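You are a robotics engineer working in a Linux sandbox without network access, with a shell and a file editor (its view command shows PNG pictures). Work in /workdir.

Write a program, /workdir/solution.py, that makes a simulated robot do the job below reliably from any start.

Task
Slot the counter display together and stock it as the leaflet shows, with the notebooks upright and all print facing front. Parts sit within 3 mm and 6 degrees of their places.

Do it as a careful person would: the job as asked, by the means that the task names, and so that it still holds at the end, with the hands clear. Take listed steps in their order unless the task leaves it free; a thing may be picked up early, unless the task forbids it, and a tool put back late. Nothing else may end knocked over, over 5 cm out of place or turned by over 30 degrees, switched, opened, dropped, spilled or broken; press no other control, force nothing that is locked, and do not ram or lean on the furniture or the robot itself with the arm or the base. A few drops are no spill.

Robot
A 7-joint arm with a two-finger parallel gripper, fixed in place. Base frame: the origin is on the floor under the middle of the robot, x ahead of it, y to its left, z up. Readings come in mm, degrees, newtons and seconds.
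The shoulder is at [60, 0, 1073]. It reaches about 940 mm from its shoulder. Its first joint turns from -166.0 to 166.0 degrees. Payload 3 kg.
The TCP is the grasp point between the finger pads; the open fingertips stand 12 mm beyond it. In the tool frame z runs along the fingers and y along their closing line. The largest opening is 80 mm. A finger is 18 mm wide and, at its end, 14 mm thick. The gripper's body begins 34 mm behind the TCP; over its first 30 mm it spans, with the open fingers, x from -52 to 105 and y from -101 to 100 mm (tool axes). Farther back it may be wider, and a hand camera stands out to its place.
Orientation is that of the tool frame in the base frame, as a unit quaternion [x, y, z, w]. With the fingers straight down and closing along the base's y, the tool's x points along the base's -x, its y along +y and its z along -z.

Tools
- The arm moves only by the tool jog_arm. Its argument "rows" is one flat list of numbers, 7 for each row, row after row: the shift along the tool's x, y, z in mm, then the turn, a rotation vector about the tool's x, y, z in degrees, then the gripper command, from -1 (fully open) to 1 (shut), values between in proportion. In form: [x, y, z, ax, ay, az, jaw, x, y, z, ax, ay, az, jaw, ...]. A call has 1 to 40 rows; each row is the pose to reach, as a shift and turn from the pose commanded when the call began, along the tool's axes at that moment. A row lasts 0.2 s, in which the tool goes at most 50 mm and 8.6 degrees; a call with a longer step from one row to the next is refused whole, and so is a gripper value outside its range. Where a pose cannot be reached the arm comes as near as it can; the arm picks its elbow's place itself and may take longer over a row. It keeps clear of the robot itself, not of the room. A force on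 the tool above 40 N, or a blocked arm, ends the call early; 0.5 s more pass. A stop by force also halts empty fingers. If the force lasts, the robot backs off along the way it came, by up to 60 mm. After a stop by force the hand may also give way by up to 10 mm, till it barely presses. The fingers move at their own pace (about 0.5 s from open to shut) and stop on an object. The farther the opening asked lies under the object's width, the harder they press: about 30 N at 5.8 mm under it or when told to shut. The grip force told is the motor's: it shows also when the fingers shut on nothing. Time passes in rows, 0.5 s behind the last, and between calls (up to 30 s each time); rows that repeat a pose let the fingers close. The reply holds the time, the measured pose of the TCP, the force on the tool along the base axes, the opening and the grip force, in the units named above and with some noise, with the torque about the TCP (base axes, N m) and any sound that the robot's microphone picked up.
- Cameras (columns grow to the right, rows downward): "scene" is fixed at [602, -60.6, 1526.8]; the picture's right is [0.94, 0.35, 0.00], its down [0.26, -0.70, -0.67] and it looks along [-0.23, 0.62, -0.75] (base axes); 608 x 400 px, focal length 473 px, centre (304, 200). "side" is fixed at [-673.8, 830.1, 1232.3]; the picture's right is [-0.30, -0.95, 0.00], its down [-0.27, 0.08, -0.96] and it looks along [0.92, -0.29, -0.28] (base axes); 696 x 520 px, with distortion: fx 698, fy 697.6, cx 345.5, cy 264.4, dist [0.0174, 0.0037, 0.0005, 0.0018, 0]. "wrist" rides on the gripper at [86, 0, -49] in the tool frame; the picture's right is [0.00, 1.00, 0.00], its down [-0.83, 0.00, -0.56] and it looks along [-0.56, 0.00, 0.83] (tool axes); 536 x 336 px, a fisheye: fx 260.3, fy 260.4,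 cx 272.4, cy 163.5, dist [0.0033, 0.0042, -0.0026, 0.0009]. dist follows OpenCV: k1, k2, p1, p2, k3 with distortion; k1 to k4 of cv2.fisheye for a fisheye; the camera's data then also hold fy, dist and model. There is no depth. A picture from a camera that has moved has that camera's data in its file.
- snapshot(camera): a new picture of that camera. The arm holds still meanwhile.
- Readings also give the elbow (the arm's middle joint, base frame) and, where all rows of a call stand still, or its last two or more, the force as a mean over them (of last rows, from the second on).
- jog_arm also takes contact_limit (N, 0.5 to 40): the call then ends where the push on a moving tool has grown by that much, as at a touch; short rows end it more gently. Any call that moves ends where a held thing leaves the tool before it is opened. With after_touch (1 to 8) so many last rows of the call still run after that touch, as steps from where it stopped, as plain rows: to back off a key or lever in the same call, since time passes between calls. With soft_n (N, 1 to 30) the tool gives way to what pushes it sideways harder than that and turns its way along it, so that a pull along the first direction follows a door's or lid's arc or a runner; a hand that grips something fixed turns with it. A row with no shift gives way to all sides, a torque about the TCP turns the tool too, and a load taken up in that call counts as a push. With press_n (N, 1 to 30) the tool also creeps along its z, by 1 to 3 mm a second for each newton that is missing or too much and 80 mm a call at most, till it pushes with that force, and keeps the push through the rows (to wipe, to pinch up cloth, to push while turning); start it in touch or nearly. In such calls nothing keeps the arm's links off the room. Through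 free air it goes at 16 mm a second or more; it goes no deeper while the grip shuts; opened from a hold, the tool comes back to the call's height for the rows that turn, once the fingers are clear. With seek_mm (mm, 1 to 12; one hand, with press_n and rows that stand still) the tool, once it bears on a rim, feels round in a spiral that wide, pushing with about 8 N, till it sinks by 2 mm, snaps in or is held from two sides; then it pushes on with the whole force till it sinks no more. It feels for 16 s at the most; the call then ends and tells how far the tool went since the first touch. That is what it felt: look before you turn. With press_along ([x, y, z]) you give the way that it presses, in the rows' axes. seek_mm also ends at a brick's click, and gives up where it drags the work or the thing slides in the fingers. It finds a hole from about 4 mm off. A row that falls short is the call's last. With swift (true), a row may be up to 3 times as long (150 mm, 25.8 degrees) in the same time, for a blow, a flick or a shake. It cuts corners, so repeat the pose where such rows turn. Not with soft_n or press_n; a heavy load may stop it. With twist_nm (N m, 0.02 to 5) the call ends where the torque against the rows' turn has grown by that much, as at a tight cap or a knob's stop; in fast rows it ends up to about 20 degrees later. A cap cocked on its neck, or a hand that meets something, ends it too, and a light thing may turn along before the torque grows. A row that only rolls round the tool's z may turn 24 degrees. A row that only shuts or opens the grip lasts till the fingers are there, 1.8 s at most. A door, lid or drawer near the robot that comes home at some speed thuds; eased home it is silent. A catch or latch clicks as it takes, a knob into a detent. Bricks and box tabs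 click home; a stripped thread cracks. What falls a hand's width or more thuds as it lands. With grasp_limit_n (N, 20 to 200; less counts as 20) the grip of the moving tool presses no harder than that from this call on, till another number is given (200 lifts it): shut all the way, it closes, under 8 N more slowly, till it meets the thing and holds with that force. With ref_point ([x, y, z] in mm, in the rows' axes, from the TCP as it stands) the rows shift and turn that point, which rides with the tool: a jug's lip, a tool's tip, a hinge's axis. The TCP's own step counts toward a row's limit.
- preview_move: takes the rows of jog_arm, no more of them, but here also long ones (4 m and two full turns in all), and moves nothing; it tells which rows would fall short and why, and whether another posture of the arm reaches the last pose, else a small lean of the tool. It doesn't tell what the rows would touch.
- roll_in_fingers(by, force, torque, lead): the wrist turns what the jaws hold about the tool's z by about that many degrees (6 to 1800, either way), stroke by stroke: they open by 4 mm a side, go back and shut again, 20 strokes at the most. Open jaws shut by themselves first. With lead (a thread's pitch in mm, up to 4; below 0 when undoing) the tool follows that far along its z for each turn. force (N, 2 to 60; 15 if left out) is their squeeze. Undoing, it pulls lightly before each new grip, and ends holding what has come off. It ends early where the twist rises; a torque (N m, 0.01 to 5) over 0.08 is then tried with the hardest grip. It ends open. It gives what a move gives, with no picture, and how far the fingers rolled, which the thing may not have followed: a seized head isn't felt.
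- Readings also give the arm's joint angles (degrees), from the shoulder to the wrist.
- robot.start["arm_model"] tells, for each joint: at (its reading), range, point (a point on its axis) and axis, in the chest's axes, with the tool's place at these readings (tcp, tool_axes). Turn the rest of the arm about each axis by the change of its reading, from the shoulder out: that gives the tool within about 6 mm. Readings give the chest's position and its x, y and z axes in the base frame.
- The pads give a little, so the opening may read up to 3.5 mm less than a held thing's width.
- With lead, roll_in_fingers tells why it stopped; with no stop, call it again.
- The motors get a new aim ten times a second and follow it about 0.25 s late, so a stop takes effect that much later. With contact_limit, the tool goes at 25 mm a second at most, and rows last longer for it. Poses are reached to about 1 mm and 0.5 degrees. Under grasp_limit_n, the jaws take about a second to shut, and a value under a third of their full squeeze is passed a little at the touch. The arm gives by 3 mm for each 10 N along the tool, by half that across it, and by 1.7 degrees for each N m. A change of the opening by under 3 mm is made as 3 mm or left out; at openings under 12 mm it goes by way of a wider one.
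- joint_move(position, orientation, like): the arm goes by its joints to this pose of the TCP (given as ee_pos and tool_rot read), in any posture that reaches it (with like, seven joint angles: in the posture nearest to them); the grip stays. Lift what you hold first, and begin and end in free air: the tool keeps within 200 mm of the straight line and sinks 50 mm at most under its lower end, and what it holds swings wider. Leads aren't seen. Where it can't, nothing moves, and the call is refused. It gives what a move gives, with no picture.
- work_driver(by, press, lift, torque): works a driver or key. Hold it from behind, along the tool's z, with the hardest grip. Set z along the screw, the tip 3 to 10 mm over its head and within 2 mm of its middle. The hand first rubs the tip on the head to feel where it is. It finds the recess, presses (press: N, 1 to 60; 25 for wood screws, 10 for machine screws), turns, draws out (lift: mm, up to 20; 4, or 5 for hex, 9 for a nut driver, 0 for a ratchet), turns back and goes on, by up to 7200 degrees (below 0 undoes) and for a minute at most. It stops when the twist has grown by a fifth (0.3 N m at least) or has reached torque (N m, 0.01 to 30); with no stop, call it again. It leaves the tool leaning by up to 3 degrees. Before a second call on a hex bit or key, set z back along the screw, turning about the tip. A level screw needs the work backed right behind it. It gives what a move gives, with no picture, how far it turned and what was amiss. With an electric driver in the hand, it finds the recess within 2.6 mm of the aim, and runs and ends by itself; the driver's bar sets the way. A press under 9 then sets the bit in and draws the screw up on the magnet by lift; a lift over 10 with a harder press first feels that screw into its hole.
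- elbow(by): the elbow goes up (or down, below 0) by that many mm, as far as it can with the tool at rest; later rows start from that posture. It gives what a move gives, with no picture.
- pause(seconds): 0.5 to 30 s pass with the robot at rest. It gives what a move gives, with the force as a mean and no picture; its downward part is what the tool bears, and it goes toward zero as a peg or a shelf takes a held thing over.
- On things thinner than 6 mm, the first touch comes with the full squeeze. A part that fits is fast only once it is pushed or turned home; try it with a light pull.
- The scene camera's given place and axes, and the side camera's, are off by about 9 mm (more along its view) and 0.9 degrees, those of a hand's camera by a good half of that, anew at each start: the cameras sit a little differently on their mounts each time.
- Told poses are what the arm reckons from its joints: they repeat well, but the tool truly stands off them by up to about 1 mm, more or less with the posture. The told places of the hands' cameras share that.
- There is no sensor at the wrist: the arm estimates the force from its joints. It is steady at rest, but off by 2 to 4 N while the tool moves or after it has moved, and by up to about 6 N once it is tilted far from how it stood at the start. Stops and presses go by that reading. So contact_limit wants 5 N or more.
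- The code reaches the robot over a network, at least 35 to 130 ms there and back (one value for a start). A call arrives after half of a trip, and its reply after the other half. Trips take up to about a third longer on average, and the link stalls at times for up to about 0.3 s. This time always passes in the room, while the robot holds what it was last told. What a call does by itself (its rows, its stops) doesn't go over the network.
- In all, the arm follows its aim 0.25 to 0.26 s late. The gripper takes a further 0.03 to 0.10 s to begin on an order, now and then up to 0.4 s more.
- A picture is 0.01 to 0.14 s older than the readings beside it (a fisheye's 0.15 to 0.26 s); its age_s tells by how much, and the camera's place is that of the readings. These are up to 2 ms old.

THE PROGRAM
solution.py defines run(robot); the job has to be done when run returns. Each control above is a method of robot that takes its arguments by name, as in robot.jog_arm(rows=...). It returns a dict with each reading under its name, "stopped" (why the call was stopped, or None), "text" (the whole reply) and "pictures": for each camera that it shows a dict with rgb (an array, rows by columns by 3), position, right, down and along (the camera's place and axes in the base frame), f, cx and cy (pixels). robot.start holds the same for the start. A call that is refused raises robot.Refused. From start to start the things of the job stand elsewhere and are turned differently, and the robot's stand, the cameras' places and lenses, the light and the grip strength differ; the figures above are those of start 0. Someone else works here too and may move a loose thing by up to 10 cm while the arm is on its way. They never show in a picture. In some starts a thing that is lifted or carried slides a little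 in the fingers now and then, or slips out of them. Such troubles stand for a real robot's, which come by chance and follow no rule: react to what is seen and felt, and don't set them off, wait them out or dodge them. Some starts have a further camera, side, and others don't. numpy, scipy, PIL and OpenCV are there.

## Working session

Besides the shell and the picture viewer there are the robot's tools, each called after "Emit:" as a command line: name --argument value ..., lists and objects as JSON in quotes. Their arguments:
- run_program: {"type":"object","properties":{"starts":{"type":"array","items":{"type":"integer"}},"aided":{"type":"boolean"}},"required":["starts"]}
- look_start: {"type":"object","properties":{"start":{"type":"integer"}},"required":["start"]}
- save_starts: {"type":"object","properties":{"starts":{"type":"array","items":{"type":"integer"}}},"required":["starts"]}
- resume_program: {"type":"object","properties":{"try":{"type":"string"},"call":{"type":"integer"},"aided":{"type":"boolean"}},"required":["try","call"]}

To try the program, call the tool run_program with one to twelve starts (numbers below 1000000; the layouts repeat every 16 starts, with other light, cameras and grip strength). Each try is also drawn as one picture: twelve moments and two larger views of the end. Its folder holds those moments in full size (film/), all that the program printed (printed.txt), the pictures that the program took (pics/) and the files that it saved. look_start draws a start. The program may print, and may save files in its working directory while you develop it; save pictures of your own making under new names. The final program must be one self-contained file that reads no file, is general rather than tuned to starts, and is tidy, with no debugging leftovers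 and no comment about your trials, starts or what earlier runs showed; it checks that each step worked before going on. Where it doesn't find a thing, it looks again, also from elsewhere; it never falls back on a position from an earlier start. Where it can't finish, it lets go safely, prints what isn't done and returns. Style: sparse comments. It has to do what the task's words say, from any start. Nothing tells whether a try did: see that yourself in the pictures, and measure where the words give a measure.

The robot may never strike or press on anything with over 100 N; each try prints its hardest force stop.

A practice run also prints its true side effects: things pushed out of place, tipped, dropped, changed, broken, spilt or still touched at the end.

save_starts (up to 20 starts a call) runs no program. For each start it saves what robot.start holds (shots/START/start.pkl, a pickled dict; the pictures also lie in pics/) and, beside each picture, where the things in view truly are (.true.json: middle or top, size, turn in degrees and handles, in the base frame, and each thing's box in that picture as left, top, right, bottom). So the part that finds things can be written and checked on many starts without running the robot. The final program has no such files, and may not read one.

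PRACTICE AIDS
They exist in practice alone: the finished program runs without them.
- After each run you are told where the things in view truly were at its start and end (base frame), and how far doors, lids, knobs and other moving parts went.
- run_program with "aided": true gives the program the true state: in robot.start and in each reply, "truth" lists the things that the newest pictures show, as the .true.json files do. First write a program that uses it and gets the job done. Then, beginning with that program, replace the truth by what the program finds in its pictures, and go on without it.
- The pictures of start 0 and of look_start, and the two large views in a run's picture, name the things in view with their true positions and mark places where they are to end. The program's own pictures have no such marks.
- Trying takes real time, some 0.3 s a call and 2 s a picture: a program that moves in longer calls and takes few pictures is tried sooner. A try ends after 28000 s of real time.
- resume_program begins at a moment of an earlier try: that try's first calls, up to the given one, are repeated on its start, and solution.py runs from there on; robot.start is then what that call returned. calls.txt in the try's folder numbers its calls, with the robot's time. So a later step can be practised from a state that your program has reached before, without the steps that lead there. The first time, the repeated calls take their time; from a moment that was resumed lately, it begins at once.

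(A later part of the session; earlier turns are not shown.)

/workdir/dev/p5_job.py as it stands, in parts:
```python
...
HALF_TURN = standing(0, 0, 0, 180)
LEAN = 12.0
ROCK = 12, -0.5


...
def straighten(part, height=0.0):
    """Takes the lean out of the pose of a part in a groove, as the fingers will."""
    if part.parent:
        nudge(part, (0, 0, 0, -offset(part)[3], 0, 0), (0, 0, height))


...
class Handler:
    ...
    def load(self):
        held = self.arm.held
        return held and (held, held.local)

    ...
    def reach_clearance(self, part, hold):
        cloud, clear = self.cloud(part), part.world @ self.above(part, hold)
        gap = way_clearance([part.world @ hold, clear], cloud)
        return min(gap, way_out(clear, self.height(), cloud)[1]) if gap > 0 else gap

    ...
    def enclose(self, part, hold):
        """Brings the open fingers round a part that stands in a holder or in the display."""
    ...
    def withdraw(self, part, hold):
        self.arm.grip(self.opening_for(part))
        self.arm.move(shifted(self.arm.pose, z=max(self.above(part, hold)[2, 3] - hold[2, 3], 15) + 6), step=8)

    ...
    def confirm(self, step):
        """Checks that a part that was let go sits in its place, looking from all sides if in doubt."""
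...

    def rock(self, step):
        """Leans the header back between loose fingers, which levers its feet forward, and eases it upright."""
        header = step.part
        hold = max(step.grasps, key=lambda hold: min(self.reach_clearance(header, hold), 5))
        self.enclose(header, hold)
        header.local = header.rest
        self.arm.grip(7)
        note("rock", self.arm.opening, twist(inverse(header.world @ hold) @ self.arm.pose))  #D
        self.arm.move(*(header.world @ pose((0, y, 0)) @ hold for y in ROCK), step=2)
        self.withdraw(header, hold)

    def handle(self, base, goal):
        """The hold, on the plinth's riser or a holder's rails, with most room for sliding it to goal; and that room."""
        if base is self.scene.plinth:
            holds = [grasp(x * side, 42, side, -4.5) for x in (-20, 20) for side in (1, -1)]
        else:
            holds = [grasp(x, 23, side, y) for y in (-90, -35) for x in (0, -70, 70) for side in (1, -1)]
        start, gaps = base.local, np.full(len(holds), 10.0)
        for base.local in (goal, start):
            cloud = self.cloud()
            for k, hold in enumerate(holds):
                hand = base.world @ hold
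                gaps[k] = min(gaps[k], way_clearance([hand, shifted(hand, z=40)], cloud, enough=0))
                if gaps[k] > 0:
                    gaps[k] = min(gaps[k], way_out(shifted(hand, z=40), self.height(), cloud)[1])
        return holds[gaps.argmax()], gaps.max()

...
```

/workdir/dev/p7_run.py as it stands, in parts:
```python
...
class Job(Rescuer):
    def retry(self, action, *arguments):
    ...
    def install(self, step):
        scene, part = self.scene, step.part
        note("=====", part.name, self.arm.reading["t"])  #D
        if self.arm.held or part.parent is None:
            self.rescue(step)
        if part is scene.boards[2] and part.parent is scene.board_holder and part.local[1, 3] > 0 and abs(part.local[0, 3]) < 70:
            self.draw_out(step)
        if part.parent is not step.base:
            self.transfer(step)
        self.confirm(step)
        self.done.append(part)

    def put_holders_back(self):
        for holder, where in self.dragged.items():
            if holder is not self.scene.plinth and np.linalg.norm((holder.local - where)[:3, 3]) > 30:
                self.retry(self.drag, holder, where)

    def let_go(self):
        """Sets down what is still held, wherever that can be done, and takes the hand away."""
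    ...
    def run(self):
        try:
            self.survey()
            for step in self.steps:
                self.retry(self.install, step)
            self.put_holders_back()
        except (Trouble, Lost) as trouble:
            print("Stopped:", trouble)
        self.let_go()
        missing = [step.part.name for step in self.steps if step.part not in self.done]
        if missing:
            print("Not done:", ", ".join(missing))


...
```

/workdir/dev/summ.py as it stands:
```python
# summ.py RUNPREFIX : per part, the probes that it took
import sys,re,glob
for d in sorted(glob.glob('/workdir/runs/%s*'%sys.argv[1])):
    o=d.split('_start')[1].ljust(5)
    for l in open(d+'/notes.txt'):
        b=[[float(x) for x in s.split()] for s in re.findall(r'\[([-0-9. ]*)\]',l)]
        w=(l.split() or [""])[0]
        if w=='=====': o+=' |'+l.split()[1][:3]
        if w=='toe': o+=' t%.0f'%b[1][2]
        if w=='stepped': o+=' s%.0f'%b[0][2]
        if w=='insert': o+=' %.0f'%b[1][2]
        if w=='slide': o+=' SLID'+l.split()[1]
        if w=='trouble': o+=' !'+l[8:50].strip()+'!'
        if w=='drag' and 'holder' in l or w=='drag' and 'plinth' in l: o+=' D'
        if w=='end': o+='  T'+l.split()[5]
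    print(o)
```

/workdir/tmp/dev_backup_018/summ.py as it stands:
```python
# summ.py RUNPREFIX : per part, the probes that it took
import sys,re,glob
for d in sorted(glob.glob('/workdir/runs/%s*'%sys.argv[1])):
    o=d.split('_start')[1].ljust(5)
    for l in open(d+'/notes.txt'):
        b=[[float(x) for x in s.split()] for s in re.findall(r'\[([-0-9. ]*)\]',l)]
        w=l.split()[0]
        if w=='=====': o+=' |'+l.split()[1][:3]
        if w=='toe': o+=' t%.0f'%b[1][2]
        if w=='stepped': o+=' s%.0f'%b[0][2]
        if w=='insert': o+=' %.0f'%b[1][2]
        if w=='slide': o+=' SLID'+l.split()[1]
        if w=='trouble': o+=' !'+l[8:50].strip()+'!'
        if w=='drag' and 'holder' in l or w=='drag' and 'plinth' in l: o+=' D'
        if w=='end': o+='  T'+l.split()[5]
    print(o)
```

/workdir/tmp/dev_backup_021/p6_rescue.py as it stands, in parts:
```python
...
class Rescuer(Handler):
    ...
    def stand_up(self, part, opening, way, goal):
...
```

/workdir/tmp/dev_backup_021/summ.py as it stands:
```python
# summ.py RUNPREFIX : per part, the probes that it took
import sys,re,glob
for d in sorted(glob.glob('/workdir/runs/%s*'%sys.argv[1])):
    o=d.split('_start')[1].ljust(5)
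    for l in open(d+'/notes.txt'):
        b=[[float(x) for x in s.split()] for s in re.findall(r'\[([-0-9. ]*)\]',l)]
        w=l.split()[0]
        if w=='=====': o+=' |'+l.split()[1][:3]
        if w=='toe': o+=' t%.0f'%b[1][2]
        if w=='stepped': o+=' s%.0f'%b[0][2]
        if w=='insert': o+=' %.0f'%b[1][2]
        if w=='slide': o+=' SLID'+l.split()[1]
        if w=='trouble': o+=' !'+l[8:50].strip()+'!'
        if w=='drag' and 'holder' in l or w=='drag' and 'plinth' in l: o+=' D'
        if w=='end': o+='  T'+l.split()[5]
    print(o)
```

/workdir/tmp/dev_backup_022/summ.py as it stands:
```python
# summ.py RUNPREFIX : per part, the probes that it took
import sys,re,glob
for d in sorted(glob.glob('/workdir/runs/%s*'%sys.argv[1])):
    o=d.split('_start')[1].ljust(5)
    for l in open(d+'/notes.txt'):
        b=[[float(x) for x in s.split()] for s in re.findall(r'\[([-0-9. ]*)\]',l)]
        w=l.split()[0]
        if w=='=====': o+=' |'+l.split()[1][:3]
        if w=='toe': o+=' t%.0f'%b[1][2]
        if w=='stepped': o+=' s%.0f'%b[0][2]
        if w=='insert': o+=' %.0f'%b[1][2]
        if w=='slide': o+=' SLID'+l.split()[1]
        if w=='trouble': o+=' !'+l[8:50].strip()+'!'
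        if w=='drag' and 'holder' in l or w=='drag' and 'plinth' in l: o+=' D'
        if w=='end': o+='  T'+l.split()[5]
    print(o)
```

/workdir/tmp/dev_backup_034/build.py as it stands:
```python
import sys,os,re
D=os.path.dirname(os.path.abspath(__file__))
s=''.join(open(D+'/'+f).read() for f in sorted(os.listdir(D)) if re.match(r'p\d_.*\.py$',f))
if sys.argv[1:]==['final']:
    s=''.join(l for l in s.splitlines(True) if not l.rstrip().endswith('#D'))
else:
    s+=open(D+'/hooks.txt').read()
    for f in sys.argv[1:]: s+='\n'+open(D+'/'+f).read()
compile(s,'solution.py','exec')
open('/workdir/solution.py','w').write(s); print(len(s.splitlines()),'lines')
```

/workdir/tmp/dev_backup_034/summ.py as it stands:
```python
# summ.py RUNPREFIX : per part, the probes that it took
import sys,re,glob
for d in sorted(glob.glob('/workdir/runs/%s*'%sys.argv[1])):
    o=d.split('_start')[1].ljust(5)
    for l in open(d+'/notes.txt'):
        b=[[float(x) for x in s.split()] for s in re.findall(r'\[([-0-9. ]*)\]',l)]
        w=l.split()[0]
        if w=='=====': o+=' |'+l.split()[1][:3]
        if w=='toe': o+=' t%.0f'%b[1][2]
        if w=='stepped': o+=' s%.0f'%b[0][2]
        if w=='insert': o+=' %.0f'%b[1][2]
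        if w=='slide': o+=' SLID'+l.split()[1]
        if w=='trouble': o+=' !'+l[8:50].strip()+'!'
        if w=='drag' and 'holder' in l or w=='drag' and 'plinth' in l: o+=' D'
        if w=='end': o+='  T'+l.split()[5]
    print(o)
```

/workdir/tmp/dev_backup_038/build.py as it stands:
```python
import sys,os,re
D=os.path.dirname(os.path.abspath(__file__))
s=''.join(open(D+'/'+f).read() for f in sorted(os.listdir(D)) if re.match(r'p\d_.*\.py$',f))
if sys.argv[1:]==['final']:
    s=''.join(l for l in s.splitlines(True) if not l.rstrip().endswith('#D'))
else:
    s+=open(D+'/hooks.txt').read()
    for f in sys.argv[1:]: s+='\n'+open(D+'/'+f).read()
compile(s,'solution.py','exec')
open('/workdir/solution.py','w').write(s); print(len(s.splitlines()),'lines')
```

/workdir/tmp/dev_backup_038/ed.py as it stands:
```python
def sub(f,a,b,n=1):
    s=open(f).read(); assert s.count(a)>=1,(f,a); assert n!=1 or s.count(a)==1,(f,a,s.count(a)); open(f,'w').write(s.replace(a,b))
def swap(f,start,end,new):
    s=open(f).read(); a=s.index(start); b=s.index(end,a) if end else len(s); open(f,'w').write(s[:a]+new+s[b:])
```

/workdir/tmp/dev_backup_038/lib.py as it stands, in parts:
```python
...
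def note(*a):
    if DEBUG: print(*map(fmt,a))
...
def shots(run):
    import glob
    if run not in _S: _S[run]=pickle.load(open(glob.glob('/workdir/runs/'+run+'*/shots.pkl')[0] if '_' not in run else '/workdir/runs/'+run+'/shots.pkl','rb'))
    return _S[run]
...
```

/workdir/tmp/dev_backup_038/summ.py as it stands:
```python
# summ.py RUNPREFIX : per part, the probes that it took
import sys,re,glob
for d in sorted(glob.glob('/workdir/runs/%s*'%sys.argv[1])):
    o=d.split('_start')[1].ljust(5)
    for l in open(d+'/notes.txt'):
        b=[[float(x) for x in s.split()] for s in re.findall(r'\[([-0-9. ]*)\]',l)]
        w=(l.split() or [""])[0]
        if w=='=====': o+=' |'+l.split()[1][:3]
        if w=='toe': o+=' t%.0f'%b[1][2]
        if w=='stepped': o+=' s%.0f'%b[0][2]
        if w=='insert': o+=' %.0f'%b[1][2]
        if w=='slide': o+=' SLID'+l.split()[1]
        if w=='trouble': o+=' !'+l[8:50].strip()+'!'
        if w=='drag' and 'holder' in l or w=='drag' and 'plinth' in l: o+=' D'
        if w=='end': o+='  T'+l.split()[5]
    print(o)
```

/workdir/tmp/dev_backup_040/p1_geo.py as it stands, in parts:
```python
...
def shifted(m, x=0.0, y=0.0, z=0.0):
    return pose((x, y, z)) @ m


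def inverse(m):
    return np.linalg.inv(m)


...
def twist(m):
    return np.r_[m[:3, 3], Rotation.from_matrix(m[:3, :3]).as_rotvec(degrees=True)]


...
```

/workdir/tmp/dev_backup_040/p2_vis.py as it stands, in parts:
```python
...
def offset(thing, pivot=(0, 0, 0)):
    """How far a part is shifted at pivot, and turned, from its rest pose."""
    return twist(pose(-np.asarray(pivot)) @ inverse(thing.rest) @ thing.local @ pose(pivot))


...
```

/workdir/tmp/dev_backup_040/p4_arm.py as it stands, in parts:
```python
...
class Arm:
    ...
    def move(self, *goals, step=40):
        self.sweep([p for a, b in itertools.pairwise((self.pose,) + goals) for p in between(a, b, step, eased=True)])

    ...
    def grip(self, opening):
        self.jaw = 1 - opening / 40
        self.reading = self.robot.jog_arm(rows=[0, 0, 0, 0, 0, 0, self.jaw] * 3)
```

Emit:
run_program --starts '[100,116,164]' --aided true

```text
start 100: the program ran to its end; ended at 763 s after 450 calls; force stops 0; side effects: none; picture: runs/044_start100/film.png
truly, at the start (base frame, mm): display plinth middle [352.0, 520.0, 766.0], turned -138.0 degrees; side board middle [506.0, 305.0, 807.0], turned -53.0 degrees; side board middle [576.0, 213.0, 807.0], turned -53.0 degrees; low cross board middle [83.0, 663.0, 772.0], turned -50.0 degrees; medium cross board middle [125.0, 698.0, 785.0], turned -50.0 degrees; tall cross board middle [171.0, 736.0, 798.0], turned -50.0 degrees; divider middle [585.0, 292.0, 800.0], turned -53.0 degrees; display notebook middle [719.0, 322.0, 811.0], turned -53.0 degrees; display notebook middle [599.0, 374.0, 811.0], turned -53.0 degrees; display notebook middle [668.0, 283.0, 811.0], turned -53.0 degrees; display notebook middle [651.0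, 413.0, 811.0], turned -53.0 degrees; header sign middle [219.0, 776.0, 870.0], turned -50.0 degrees
truly, at the end (base frame, mm): display plinth middle [352.0, 520.0, 766.0], turned -138.0 degrees; side board middle [506.0, 305.0, 807.0], turned -53.0 degrees; side board middle [576.0, 213.0, 807.0], turned -53.0 degrees; low cross board middle [83.0, 663.0, 772.0], turned -50.0 degrees; medium cross board middle [125.0, 698.0, 785.0], turned -50.0 degrees; tall cross board middle [171.0, 736.0, 798.0], turned -50.0 degrees; divider middle [585.0, 292.0, 800.0], turned -53.0 degrees; display notebook middle [719.0, 322.0, 811.0], turned -53.0 degrees; display notebook middle [599.0, 374.0, 811.0], turned -53.0 degrees; display notebook middle [668.0, 283.0, 811.0], turned -53.0 degrees; display notebook middle [651.0, 413.0, 811.0], turned -53.0 degrees; header sign middle [372.0, 498.0, 870.0], turned -138.0 degrees; board holder middle [152.0, 720.0, 760.0], turned -50.0 degrees; leaflet middle [606.0, 804.0, 873.0], turned -51.0 degrees
(12, -0.5) 2.8>-0.0 (m0.3) 2.7>2.5 (m0.4) 2.6>-0.0 (m0.3) 2.6>0.5 (m0.2)
(14, 1) 2.6>0.0 (m0.1) 2.7>0.0 (m0.2) 2.6>-0.1 (m0.6) 2.6>0.4 (m0.3)
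(12, 2) 2.7>2.5 (m0.4) 2.7>0.3 (m0.8) 2.7>0.1 (m0.3) 2.7>-0.3 (m0.2)
(14, -0.5) 2.7>0.2 (m0.6) 2.7>-0.1 (m0.4) 2.7>-0.0 (m0.2) 2.7>-0.1 (m0.1)
header end 450 calls 101 pictures 762.40 s; real 526.61 cpu 38.11

start 116: the program ran to its end; ended at 794 s after 476 calls; force stops 0; side effects: none; picture: runs/044_start116/film.png
truly, at the start (base frame, mm): display plinth middle [352.0, 520.0, 766.0], turned -138.0 degrees; side board middle [506.0, 305.0, 807.0], turned -53.0 degrees; side board middle [576.0, 213.0, 807.0], turned -53.0 degrees; low cross board middle [82.0, 663.0, 772.0], turned -50.0 degrees; medium cross board middle [125.0, 698.0, 785.0], turned -50.0 degrees; tall cross board middle [171.0, 736.0, 798.0], turned -50.0 degrees; divider middle [585.0, 292.0, 800.0], turned -53.0 degrees; display notebook middle [719.0, 322.0, 811.0], turned -53.0 degrees; display notebook middle [599.0, 374.0, 811.0], turned -53.0 degrees; display notebook middle [667.0, 283.0, 811.0], turned -53.0 degrees; display notebook middle [650.0, 413.0, 811.0], turned -53.0 degrees; header sign middle [218.0, 776.0, 870.0], turned -50.0 degrees; book holder middle [613.0, 313.0, 752.0], turned -53.0 degrees
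truly, at the end (base frame, mm): display plinth middle [352.0, 520.0, 766.0], turned -138.0 degrees; side board middle [506.0, 305.0, 807.0], turned -53.0 degrees; side board middle [576.0, 213.0, 807.0], turned -53.0 degrees; low cross board middle [82.0, 663.0, 772.0], turned -50.0 degrees; medium cross board middle [125.0, 698.0, 785.0], turned -50.0 degrees; tall cross board middle [171.0, 736.0, 798.0], turned -50.0 degrees; divider middle [585.0, 292.0, 800.0], turned -53.0 degrees; display notebook middle [719.0, 322.0, 811.0], turned -53.0 degrees; display notebook middle [599.0, 374.0, 811.0], turned -53.0 degrees; display notebook middle [667.0, 283.0, 811.0], turned -53.0 degrees; display notebook middle [650.0, 413.0, 811.0], turned -53.0 degrees; header sign middle [371.0, 498.0, 870.0], turned -138.0 degrees; board holder middle [152.0, 720.0, 760.0], turned -50.0 degrees; leaflet middle [605.0, 804.0, 873.0], turned -51.0 degrees
(12, -0.5) 2.7>0.0 (m0.1) 2.7>-0.2 (m0.6) 2.7>-0.0 (m0.4) 2.6>-0.1 (m0.4)
(14, 1) 2.7>0.5 (m0.4) 2.7>-0.0 (m0.4) 2.6>-0.2 (m0.2) 2.6>-0.3 (m0.3)
(12, 2) 2.7>0.5 (m0.6) 2.7>0.5 (m0.1) 2.6>-0.2 (m0.5) 2.6>2.6 (m0.1)
(14, -0.5) 2.7>-0.0 (m0.3) 2.6>0.2 (m0.3) 2.6>-0.3 (m0.4) 2.7>0.0 (m0.0)
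header end 476 calls 103 pictures 794.20 s; real 561.77 cpu 38.85

start 164: the program ran to its end; ended at 781 s after 475 calls; force stops 0; side effects: none; picture: runs/044_start164/film.png
truly, at the start (base frame, mm): display plinth middle [352.0, 520.0, 766.0], turned -138.0 degrees; side board middle [506.0, 305.0, 807.0], turned -53.0 degrees; side board middle [576.0, 213.0, 807.0], turned -53.0 degrees; low cross board middle [83.0, 663.0, 772.0], turned -50.0 degrees; medium cross board middle [125.0, 698.0, 785.0], turned -50.0 degrees; tall cross board middle [171.0, 736.0, 798.0], turned -50.0 degrees; divider middle [585.0, 292.0, 800.0], turned -53.0 degrees; display notebook middle [719.0, 322.0, 811.0], turned -53.0 degrees; display notebook middle [599.0, 374.0, 811.0], turned -53.0 degrees; display notebook middle [668.0, 283.0, 811.0], turned -53.0 degrees; display notebook middle [651.0, 413.0, 811.0], turned -53.0 degrees; header sign middle [219.0, 776.0, 870.0], turned -50.0 degrees; book holder middle [613.0, 313.0, 752.0], turned -53.0 degrees
truly, at the end (base frame, mm): display plinth middle [352.0, 520.0, 766.0], turned -138.0 degrees; side board middle [506.0, 305.0, 807.0], turned -53.0 degrees; side board middle [576.0, 213.0, 807.0], turned -53.0 degrees; low cross board middle [83.0, 663.0, 772.0], turned -50.0 degrees; medium cross board middle [125.0, 698.0, 785.0], turned -50.0 degrees; tall cross board middle [171.0, 736.0, 798.0], turned -50.0 degrees; divider middle [585.0, 292.0, 800.0], turned -53.0 degrees; display notebook middle [719.0, 322.0, 811.0], turned -53.0 degrees; display notebook middle [599.0, 374.0, 811.0], turned -53.0 degrees; display notebook middle [668.0, 283.0, 811.0], turned -53.0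 degrees; display notebook middle [651.0, 413.0, 811.0], turned -53.0 degrees; header sign middle [372.0, 498.0, 870.0], turned -138.0 degrees; board holder middle [152.0, 720.0, 760.0], turned -50.0 degrees; leaflet middle [606.0, 804.0, 873.0], turned -51.0 degrees
(12, -0.5) -0.3>-0.4 (m0.5) 2.2>-0.2 (m0.3) 2.3>-0.0 (m0.4) 2.4>-0.3 (m0.1)
(14, 1) 2.3>-0.4 (m0.7) 2.3>-0.4 (m0.1) 2.3>-0.2 (m0.0) 2.4>-0.4 (m0.2)
(12, 2) 2.4>-0.5 (m0.0) 2.6>-0.5 (m0.4) 2.3>-0.4 (m0.2) 2.4>-0.3 (m0.6)
(14, -0.5) 2.4>-0.3 (m0.2) 2.4>-0.3 (m0.5) 2.4>-0.1 (m0.5) 2.4>-0.5 (m0.5)
header end 475 calls 105 pictures 780.80 s; real 540.68 cpu 39.85
```

```bash
cd /workdir/dev; python - <<'E'
from ed import *
swap('p5_job.py','    def rock(self, step):','    def handle(self, base, goal):','''    def stand_up(self, step):
        """The sign's weight tips the header forward unless its feet touch the front of their holes.

        Rocking it back between loose fingers levers them there; it is then eased upright.
        """
        header = step.part

        def room(hold):
            return min(5, *(self.reach_clearance(header, shifted(hold, y=y)) for y in (0, ROCK)))

        for tries_left in range(4, -1, -1):
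            if abs(offset(header)[3]) < 1:
                return
            straighten(header)
            hold = max(step.grasps, key=room)
            note("rock", room(hold), twist(hold))  #D
            if room(hold) < 0 or not tries_left:
                return print("The header leans a little in its holes.")
            self.enclose(header, hold)
            header.local = header.rest
            self.arm.grip(7)
            self.arm.move(header.world @ shifted(hold, y=ROCK), header.world @ hold, step=2)
            self.withdraw(header, hold)
            self.confirm(step)

''')
sub('p5_job.py','LEAN = 12.0\nROCK = 12, -0.5\n','LEAN = 12.0\nROCK = 14.0\n')
sub('p7_run.py','''        self.confirm(step)
        self.done.append(part)

    def put_holders_back(self):
        for holder, where in self.dragged.items():
            if holder is not self.scene.plinth and np.linalg.norm((holder.local - where)[:3, 3]) > 30:
                self.retry(self.drag, holder, where)
''','''        self.confirm(step)
        if part is scene.header:
            self.stand_up(step)
        self.done.append(part)

    def displaced_holders(self):
        return [holder for holder, where in self.dragged.items()
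                if holder is not self.scene.plinth and np.linalg.norm((holder.local - where)[:3, 3]) > 30]
''')
sub('p7_run.py','''            self.put_holders_back()
''','''            for holder in self.displaced_holders():
                self.retry(self.drag, holder, self.dragged[holder])
''')
sub('p7_run.py','''        if missing:
''','''        missing += [f"putting the {holder.name} back" for holder in self.displaced_holders()]
        if missing:
''')
E
grep -n "def stand_up" -A28 p5_job.py | tail -8; grep -n "self.track(view, base)" -B3 -A3 p5_job.py | head -20; python build.py
```

```text
522-            self.arm.move(header.world @ shifted(hold, y=ROCK), header.world @ hold, step=2)
523-            self.withdraw(header, hold)
524-            self.confirm(step)
525-
526-    def handle(self, base, goal):
527-        """The hold, on the plinth's riser or a holder's rails, with most room for sliding it to goal; and that room."""
528-        if base is self.scene.plinth:
529-            holds = [grasp(x * side, 42, side, -4.5) for x in (-20, 20) for side in (1, -1)]
172-    def locate(self, base):
173-        """Checks from above where a thing stands, and looks for it if it has been moved."""
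174-        view = self.arm.look()
175:        if self.track(view, base):
176-            return
177-        note("trouble", "moved?", base.name)  #D
178-        if find(self.scene, [view], base):
2432 lines
```

```bash
cd /workdir/dev; python - <<'E'
from ed import *
sub('p5_job.py','''            return min(5, *(self.reach_clearance(header, shifted(hold, y=y)) for y in (0, ROCK)))
''','''            upright = inverse(header.local) @ header.rest
            return min(5, *(self.reach_clearance(header, upright @ shifted(hold, y=y)) for y in (-5, ROCK)))
''')
sub('p5_job.py','''                return
            straighten(header)
            hold = max''','''                return
            hold = max''')
E
python build.py
```

```text
2432 lines
```

Emit:
run_program --starts '[3000,3001,3006,3008,3009,3011]' --aided true

```text
start 3000: the program ran to its end; ended at 1003 s after 437 calls; force stops 0; side effects: none; picture: runs/045_start3000/film.png
truly, at the start (base frame, mm): display plinth middle [316.0, 534.0, 766.0], turned 51.0 degrees; side board middle [310.0, 296.0, 807.0], turned -45.0 degrees; side board middle [393.0, 214.0, 807.0], turned -45.0 degrees; low cross board middle [68.0, 645.0, 772.0], turned -37.0 degrees; medium cross board middle [101.0, 689.0, 785.0], turned -37.0 degrees; tall cross board middle [137.0, 737.0, 798.0], turned -37.0 degrees; divider middle [390.0, 294.0, 800.0], turned -45.0 degrees; display notebook middle [519.0, 342.0, 811.0], turned -45.0 degrees; display notebook middle [392.0, 377.0, 811.0], turned -45.0 degrees; display notebook middle [473.0, 296.0, 811.0], turned -45.0 degrees; display notebook middle [438.0, 423.0, 811.0], turned -45.0 degrees; header sign middle [173.0, 787.0, 870.0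], turned -37.0 degrees; board holder middle [122.0, 717.0, 760.0], turned -37.0 degrees; book holder middle [415.0, 319.0, 752.0], turned -45.0 degrees
truly, at the end (base frame, mm): display plinth middle [317.0, 536.0, 766.0], turned 52.0 degrees; side board middle [271.0, 457.0, 807.0], turned 142.0 degrees; side board middle [383.0, 598.0, 807.0], turned 141.0 degrees; low cross board middle [341.0, 516.0, 786.0], turned 52.0 degrees; medium cross board middle [328.0, 527.0, 799.0], turned -128.0 degrees; tall cross board middle [314.0, 538.0, 812.0], turned 52.0 degrees; divider middle [328.0, 527.0, 834.0], turned 141.0 degrees; display notebook middle [305.0, 487.0, 825.0], turned 52.0 degrees; display notebook middle [362.0, 557.0, 825.0], turned 51.0 degrees; display notebook middle [292.0, 497.0, 855.0], turned 52.0 degrees; display notebook middle [349.0, 567.0, 855.0], turned 52.0 degrees; header sign middle [294.0, 554.0, 870.0], turned 52.0 degrees; board holder middle [122.0, 717.0, 760.0], turned -37.0 degrees
header end 437 calls 73 pictures 1003.40 s; real 1508.25 cpu 101.83

start 3001: the program ran to its end; ended at 716 s after 310 calls; force stops 0; side effects: none; picture: runs/045_start3001/film.png
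truly, at the start (base frame, mm): display plinth middle [332.0, 398.0, 766.0], turned -148.0 degrees; side board middle [483.0, 264.0, 807.0], turned -75.0 degrees; side board middle [512.0, 152.0, 807.0], turned -75.0 degrees; low cross board middle [55.0, 584.0, 772.0], turned -55.0 degrees; medium cross board middle [100.0, 615.0, 785.0], turned -55.0 degrees; tall cross board middle [150.0, 649.0, 798.0], turned -55.0 degrees; divider middle [551.0, 222.0, 800.0], turned -75.0 degrees; display notebook middle [686.0, 198.0, 811.0], turned -75.0 degrees; display notebook middle [594.0, 292.0, 811.0], turned -75.0 degrees; display notebook middle [623.0, 182.0, 811.0], turned -75.0 degrees; display notebook middle [657.0, 308.0, 811.0], turned -75.0 degrees; header sign middle [200.0, 684.0, 870.0], turned -55.0 degrees; board holder middle [129.0, 635.0, 760.0], turned -55.0 degrees; leaflet middle [516.0, 724.0, 873.0], turned -35.0 degrees
truly, at the end (base frame, mm): display plinth middle [332.0, 398.0, 766.0], turned -148.0 degrees; side board middle [402.0, 457.0, 807.0], turned -57.0 degrees; side board middle [250.0, 360.0, 807.0], turned -57.0 degrees; low cross board middle [317.0, 423.0, 786.0], turned 33.0 degrees; medium cross board middle [326.0, 408.0, 799.0], turned -147.0 degrees; tall cross board middle [335.0, 394.0, 812.0], turned -147.0 degrees; divider middle [326.0, 409.0, 834.0], turned -57.0 degrees; display notebook middle [359.0, 440.0, 825.0], turned -147.0 degrees; display notebook middle [283.0, 392.0, 825.0], turned -148.0 degrees; display notebook middle [369.0, 426.0, 855.0], turned -148.0 degrees; display notebook middle [292.0, 378.0, 855.0], turned -148.0 degrees; header sign middle [348.0, 373.0, 870.0], turned -148.0 degrees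; leaflet middle [516.0, 724.0, 873.0], turned -35.0 degrees; board holder middle [121.0, 657.0, 760.0], turned -56.0 degrees
truly, parts that move: light switch rocker turns from -7 (shut) to 7 (open) degrees: 7 at the start, 7 to 7 on the way, 7 at the end
header end 310 calls 66 pictures 716.30 s; real 882.88 cpu 59.02

start 3006: the program ran to its end; ended at 758 s after 328 calls; force stops 0; side effects: none; picture: runs/045_start3006/film.png
truly, at the start (base frame, mm): display plinth middle [322.0, 447.0, 766.0], turned -139.0 degrees; side board middle [404.0, 233.0, 807.0], turned -34.0 degrees; side board middle [500.0, 168.0, 807.0], turned -34.0 degrees; low cross board middle [124.0, 641.0, 772.0], turned -50.0 degrees; medium cross board middle [166.0, 676.0, 785.0], turned -50.0 degrees; tall cross board middle [212.0, 715.0, 798.0], turned -50.0 degrees; divider middle [482.0, 246.0, 800.0], turned -34.0 degrees; display notebook middle [600.0, 318.0, 811.0], turned -34.0 degrees; display notebook middle [469.0, 328.0, 811.0], turned -34.0 degrees; display notebook middle [563.0, 264.0, 811.0], turned -34.0 degrees; display notebook middle [505.0, 382.0, 811.0], turned -34.0 degrees; header sign middle [259.0, 755.0, 870.0], turned -50.0 degrees; book holder middle [502.0, 275.0, 752.0], turned -34.0 degrees
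truly, at the end (base frame, mm): display plinth middle [345.0, 417.0, 766.0], turned -151.0 degrees; side board middle [417.0, 472.0, 807.0], turned -61.0 degrees; side board middle [261.0, 384.0, 807.0], turned -61.0 degrees; low cross board middle [331.0, 443.0, 786.0], turned -151.0 degrees; medium cross board middle [339.0, 428.0, 799.0], turned -151.0 degrees; tall cross board middle [347.0, 413.0, 812.0], turned -151.0 degrees; divider middle [339.0, 428.0, 834.0], turned -61.0 degrees; display notebook middle [374.0, 458.0, 825.0], turned -151.0 degrees; display notebook middle [294.0, 413.0, 825.0], turned -151.0 degrees; display notebook middle [382.0, 443.0, 855.0], turned -151.0 degrees; display notebook middle [303.0, 398.0, 855.0], turned -150.0 degrees; header sign middle [359.0, 392.0, 870.0], turned -151.0 degrees; board holder middle [192.0, 699.0, 760.0], turned -50.0 degrees
header end 328 calls 69 pictures 757.50 s; real 944.22 cpu 60.15

start 3008: the program ran to its end; ended at 817 s after 340 calls; force stops 0; side effects: none; picture: runs/045_start3008/film.png
truly, at the start (base frame, mm): display plinth middle [444.0, 518.0, 766.0], turned 45.0 degrees; side board middle [485.0, 350.0, 807.0], turned -66.0 degrees; side board middle [533.0, 244.0, 807.0], turned -66.0 degrees; low cross board middle [279.0, 619.0, 772.0], turned -16.0 degrees; medium cross board middle [294.0, 672.0, 785.0], turned -16.0 degrees; tall cross board middle [311.0, 730.0, 798.0], turned -16.0 degrees; divider middle [559.0, 319.0, 800.0], turned -66.0 degrees; display notebook middle [696.0, 318.0, 811.0], turned -66.0 degrees; display notebook middle [591.0, 396.0, 811.0], turned -66.0 degrees; display notebook middle [637.0, 292.0, 811.0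], turned -66.0 degrees; display notebook middle [650.0, 422.0, 811.0], turned -66.0 degrees; header sign middle [327.0, 789.0, 870.0], turned -16.0 degrees; board holder middle [304.0, 706.0, 760.0], turned -16.0 degrees
truly, at the end (base frame, mm): display plinth middle [443.0, 518.0, 766.0], turned 45.0 degrees; side board middle [388.0, 445.0, 807.0], turned 134.0 degrees; side board middle [516.0, 572.0, 807.0], turned 134.0 degrees; low cross board middle [464.0, 496.0, 786.0], turned -135.0 degrees; medium cross board middle [452.0, 509.0, 799.0], turned -135.0 degrees; tall cross board middle [440.0, 521.0, 812.0], turned 44.0 degrees; divider middle [452.0, 509.0, 834.0], turned 135.0 degrees; display notebook middle [425.0, 471.0, 825.0], turned 45.0 degrees; display notebook middle [490.0, 534.0, 825.0], turned 45.0 degrees; display notebook middle [414.0, 482.0, 855.0], turned 45.0 degrees; display notebook middle [478.0, 546.0, 855.0], turned 45.0 degrees; header sign middle [422.0, 539.0, 870.0], turned 45.0 degrees; board holder middle [302.0, 706.0, 760.0], turned -16.0 degrees
header end 340 calls 70 pictures 817.20 s; real 1033.04 cpu 69.77

start 3009: the program ran to its end; ended at 744 s after 331 calls; force stops 0; side effects: none; picture: runs/045_start3009/film.png
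truly, at the start (base frame, mm): display plinth middle [445.0, 381.0, 766.0], turned 32.0 degrees; side board middle [495.0, 183.0, 807.0], turned -54.0 degrees; side board middle [563.0, 89.0, 807.0], turned -54.0 degrees; low cross board middle [119.0, 580.0, 772.0], turned -56.0 degrees; medium cross board middle [165.0, 611.0, 785.0], turned -56.0 degrees; tall cross board middle [215.0, 645.0, 798.0], turned -56.0 degrees; divider middle [573.0, 168.0, 800.0], turned -54.0 degrees; display notebook middle [708.0, 195.0, 811.0], turned -54.0 degrees; display notebook middle [589.0, 250.0, 811.0], turned -54.0 degrees; display notebook middle [655.0, 157.0, 811.0], turned -54.0 degrees; display notebook middle [642.0, 288.0, 811.0], turned -54.0 degrees; header sign middle [265.0, 679.0, 870.0], turned -56.0 degrees; book holder middle [602.0, 189.0, 752.0], turned -54.0 degrees
truly, at the end (base frame, mm): display plinth middle [445.0, 381.0, 766.0], turned 32.0 degrees; side board middle [377.0, 321.0, 807.0], turned 122.0 degrees; side board middle [528.0, 418.0, 807.0], turned 122.0 degrees; low cross board middle [462.0, 356.0, 786.0], turned -147.0 degrees; medium cross board middle [452.0, 370.0, 799.0], turned 33.0 degrees; tall cross board middle [443.0, 384.0, 812.0], turned -147.0 degrees; divider middle [452.0, 370.0, 834.0], turned 123.0 degrees; display notebook middle [420.0, 339.0, 825.0], turned 32.0 degrees; display notebook middle [495.0, 387.0, 825.0], turned 33.0 degrees; display notebook middle [410.0, 353.0, 855.0], turned 33.0 degrees; display notebook middle [486.0, 401.0, 855.0], turned 33.0 degrees; header sign middle [429.0, 406.0, 870.0], turned 32.0 degrees; book holder middle [602.0, 189.0, 752.0], turned -54.0 degrees; leaflet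 middle [625.0, 674.0, 873.0], turned -46.0 degrees
header end 331 calls 67 pictures 743.80 s; real 968.15 cpu 48.92

start 3011: the program ran to its end; ended at 1006 s after 413 calls; force stops 0; side effects: none; picture: runs/045_start3011/film.png
truly, at the start (base frame, mm): display plinth middle [556.0, 527.0, 766.0], turned 120.0 degrees; side board middle [618.0, 272.0, 807.0], turned -42.0 degrees; side board middle [704.0, 194.0, 807.0], turned -42.0 degrees; low cross board middle [289.0, 637.0, 772.0], turned -16.0 degrees; medium cross board middle [304.0, 690.0, 785.0], turned -16.0 degrees; tall cross board middle [320.0, 747.0, 798.0], turned -16.0 degrees; divider middle [698.0, 273.0, 800.0], turned -42.0 degrees; display notebook middle [825.0, 327.0, 811.0], turned -42.0 degrees; display notebook middle [697.0, 356.0, 811.0], turned -42.0 degrees; display notebook middle [781.0, 279.0, 811.0], turned -42.0 degrees; display notebook middle [740.0, 404.0, 811.0], turned -42.0 degrees; header sign middle [337.0, 807.0, 870.0], turned -16.0 degrees; board holder middle [314.0, 723.0, 760.0], turned -16.0 degrees
truly, at the end (base frame, mm): display plinth middle [538.0, 507.0, 766.0], turned 120.0 degrees; side board middle [595.0, 436.0, 807.0], turned -150.0 degrees; side board middle [504.0, 591.0, 807.0], turned -150.0 degrees; low cross board middle [564.0, 522.0, 786.0], turned 120.0 degrees; medium cross board middle [549.0, 513.0, 799.0], turned 120.0 degrees; tall cross board middle [535.0, 505.0, 812.0], turned 120.0 degrees; divider middle [550.0, 513.0, 834.0], turned -150.0 degrees; display notebook middle [580.0, 479.0, 825.0], turned 120.0 degrees; display notebook middle [535.0, 555.0, 825.0], turned 121.0 degrees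; display notebook middle [564.0, 471.0, 855.0], turned 120.0 degrees; display notebook middle [519.0, 547.0, 855.0], turned 120.0 degrees; header sign middle [514.0, 493.0, 870.0], turned 120.0 degrees; book holder middle [721.0, 298.0, 752.0], turned -42.0 degrees
Trying again: the board holder may have been moved
Trying again: the book holder may have been moved
header end 413 calls 84 pictures 1005.50 s; real 1224.15 cpu 101.26
```

```bash
cd /workdir; python dev/summ.py 045; grep -h "^rock\|^seated" runs/045_start30*/notes.txt | grep -B1 -A1 rock | cut -c1-100; for s in 3001 3008; do echo == $s; awk '{if($4=="snapshot"){printf "%s[%d] ", (n>9?"*"n"* ":""), $2; n=0} else n++}' runs/041_start$s/calls.txt; echo; done
```

```text
3000  |sid t6 -0 |sid t7 0 |low s35 -0 |med s59 25 5 5 4 5 4 5 5 4 5 5 5 5 5 4 |tal D 91 24 25 25 25 24 24 24 24 24 24 25 24 24 5 5 5 5 5 5 4 |div 0 |gre 0 |red 0 |blu 0 |bla -1 |hea D 15 15 15 15 15 2 D  T1003.40
3001  |sid t7 0 |sid t6 -0 |low s35 -0 |med s60 0 |tal D 1 |div -0 |gre -0 |red 0 |blu 0 |bla 0 |hea 1  T716.30
3006  |sid t7 0 |sid t5 1 |low s35 1 |med s59 -0 |tal D !moved? plinth! 1 |div -0 |gre -0 |red -0 |blu 0 |bla -0 |hea 0 D  T757.50
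3008  |sid t6 -0 |sid t7 0 |low s35 -0 |med s60 0 |tal D 2 |div 0 |gre -0 |red -0 |blu -0 |bla 0 |hea D 1 D  T817.20
3009  |sid t5 -0 |sid t7 1 |low s35 0 |med s60 20 20 -0 |tal 0 |div 0 |gre 0 |red -0 |blu -0 |bla -0 |hea 13 1  T743.80
3011  |sid D t6 0 |sid t7 1 |low s35 -0 !seated?! |med s60 1 |tal D 1 |div 17 17 17 0 |gre -1 |red D 1 |blu 0 |bla 0 |hea D !the board holder may have been moved! |hea D 1 D D !moved? book holder! !the book holder may have been moved! D !moved? book holder!  T1005.50
seated [-0.13 0.79 -0.32 2.67 -0.06 0.10] 0.80
rock 5 [0.00 -5.75 216.00 180.00 -0.00 0.00]
seated [-2.19 0.76 -1.24 0.22 0.54 0.14] 0.86
--
seated [-1.58 0.51 -1.45 2.53 0.12 0.04] 0.82
rock 5 [0.00 -5.75 216.00 180.00 -0.00 0.00]
seated [-1.95 0.21 -0.33 -0.06 0.36 0.09] 0.87
== 3001
[7] [9] [12] [16] [21] [25] [29] [48] [51] [64] [66] [93] [101] [104] [118] [120] [147] [154] [158] [174] [177] [203] [211] [215] [231] [234] [263] [289] [293] [312] [316] [337] [341] [357] [359] [389] [397] [401] [414] [416] [443] [451] [454] [469] [472] [501] [510] [514] [529] [531] [559] [568] [571] [585] [586] [613] [621] [624] [639] [641] [669] [677] [680] [696] [699] *95* [952] [955] *20* [1002] [1007] [1011] [1017] [1025] [1028] [1044] [1047] *95* [1300] [1303] *12* [1335] [1340] [1345] [1350] [1359] [1361] [1378] [1381] [1399] 
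== 3008
[7] [10] [13] [17] [22] [26] [30] [50] [53] [71] [72] [100] [111] [115] [134] [137] [165] [173] [178] [198] [200] [226] [235] [239] [252] [254] [285] [303] [307] [329] [333] *10* [360] [364] [385] [387] [419] [429] [433] [450] [452] [481] [492] [496] [512] [514] [543] [553] [557] [573] [574] [603] [612] [616] [631] [633] [661] [670] [674] [690] [692] [719] [736] [740] [758] [761] [775] [777] *96* [1039] [1042] *96* [1304] [1307] *10* [1334] [1339] [1344] [1351] [1369] [1373] *10* [1397] [1399] [1421] [1424] *17* [1463] [1472] [1476] 
```

View /workdir/runs/041_start3008/film.png

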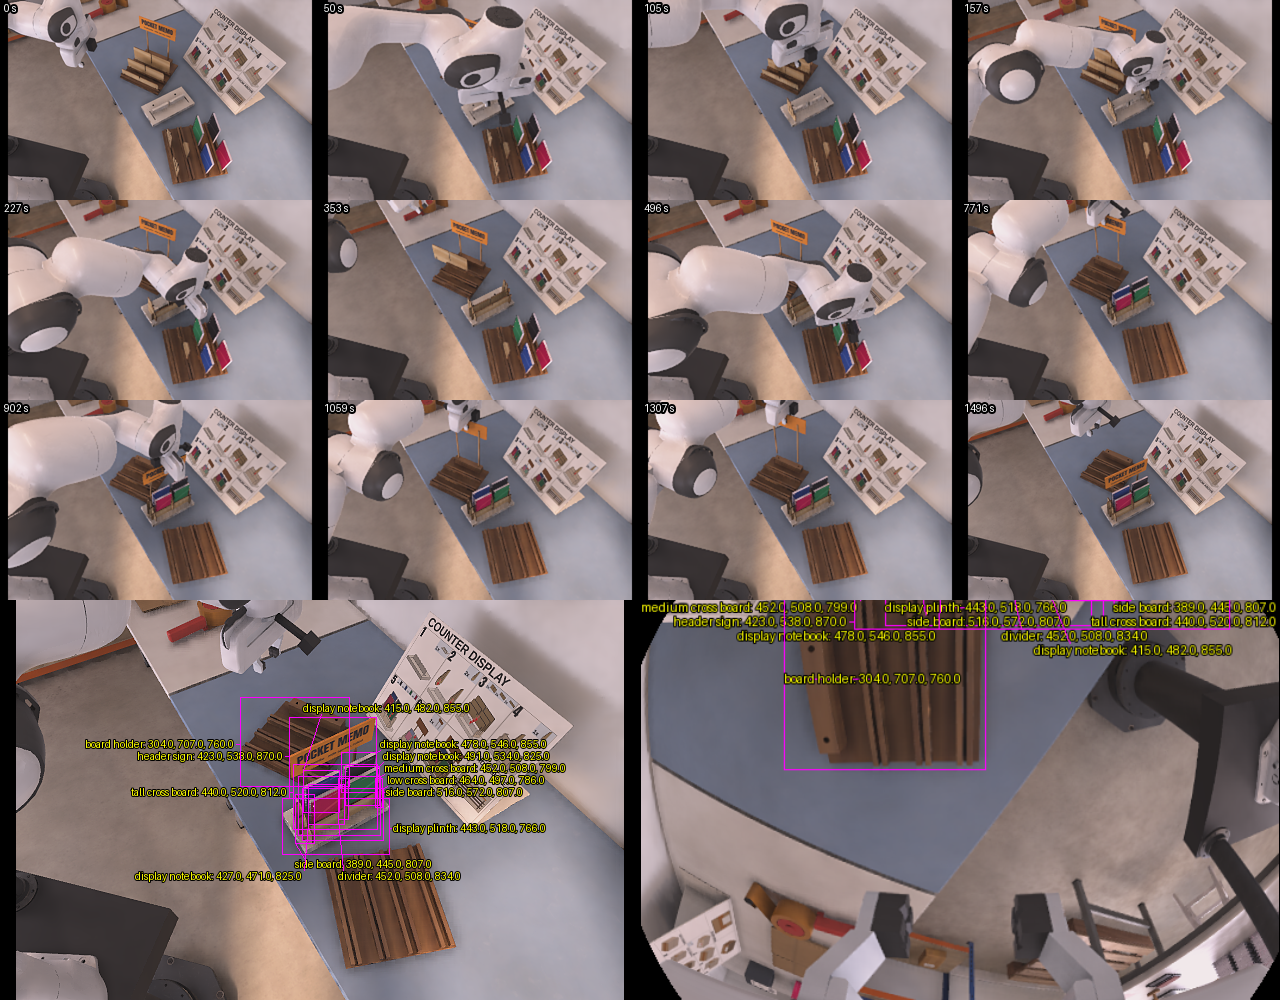

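```bash
cd /workdir; awk '{print $4,$5,$6}' runs/041_start3006/calls.txt | sort | uniq -c; awk '{if($4=="snapshot"){printf "%d:[%d] ", n, $2; n=0} else n++}' runs/041_start3006/calls.txt; echo; python - <<'E'
import pickle
S=pickle.load(open('/workdir/runs/045_start3006/shots.pkl','rb'))
p=0
for s in S: print('%d:[%d]'%(s['call']-p-1,s['reading']['t']),end=' '); p=s['call']
E
echo; grep -n "=====\|moved\|^drag" runs/045_start3006/notes.txt | cut -c1-120
```

```text
      4 elbow  
    255 jog_arm  
     69 snapshot  
4:[8] 1:[11] 1:[14] 1:[19] 2:[23] 1:[27] 2:[31] 3:[49] 1:[52] 6:[68] 1:[70] 9:[98] 3:[106] 1:[109] 6:[123] 1:[125] 9:[152] 4:[161] 1:[165] 6:[178] 1:[180] 8:[206] 4:[216] 1:[219] 6:[233] 1:[234] 9:[264] 3:[284] 1:[288] 9:[309] 1:[313] 9:[334] 1:[337] 6:[353] 2:[357] 1:[360] 8:[391] 3:[401] 1:[405] 6:[417] 1:[419] 8:[447] 3:[454] 1:[457] 6:[474] 1:[477] 8:[505] 3:[515] 1:[518] 6:[535] 1:[536] 8:[565] 3:[574] 1:[578] 6:[593] 1:[595] 8:[623] 3:[632] 1:[635] 6:[651] 1:[654] 8:[681] 3:[690] 1:[692] 6:[708] 1:[711] 7:[731] 4:[740] 1:[744] 
4:[8] 1:[11] 1:[14] 1:[18] 2:[23] 1:[27] 2:[31] 3:[49] 1:[53] 6:[68] 1:[70] 9:[98] 3:[106] 1:[109] 6:[124] 1:[125] 9:[153] 4:[161] 1:[165] 6:[179] 1:[181] 8:[206] 4:[216] 1:[220] 6:[234] 1:[235] 9:[265] 3:[283] 1:[286] 9:[307] 1:[311] 9:[333] 1:[337] 6:[352] 2:[356] 1:[359] 8:[390] 3:[400] 1:[403] 6:[416] 1:[418] 8:[446] 3:[453] 1:[456] 6:[473] 1:[475] 8:[504] 3:[514] 1:[517] 6:[533] 1:[535] 8:[564] 3:[573] 1:[576] 6:[591] 1:[593] 8:[621] 3:[630] 1:[633] 6:[649] 1:[651] 8:[679] 3:[687] 1:[690] 6:[706] 1:[709] 7:[728] 4:[738] 1:[742] 
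18:===== side board 31.90
42:===== side board 98.90
67:===== low cross board 153.60
93:===== medium cross board 206.50
117:===== tall cross board 265.50
124:drag board holder [-26.26 -36.54] [0.00 -90.00 23.00 180.00 -0.00 0.00] 10.00
131:drag None [-0.20 0.30 2.00] 20.90
158:trouble moved? plinth
174:===== divider 390.40
196:===== green notebook 446.40
219:===== red notebook 504.40
242:===== blue notebook 564.00
265:===== black notebook 621.10
290:===== header 679.40
313:drag board holder [25.85 39.04] [0.00 -90.00 23.00 180.00 -0.00 0.00] 10.00
321:drag None [0.40 -1.50 -0.60] 20.90
```

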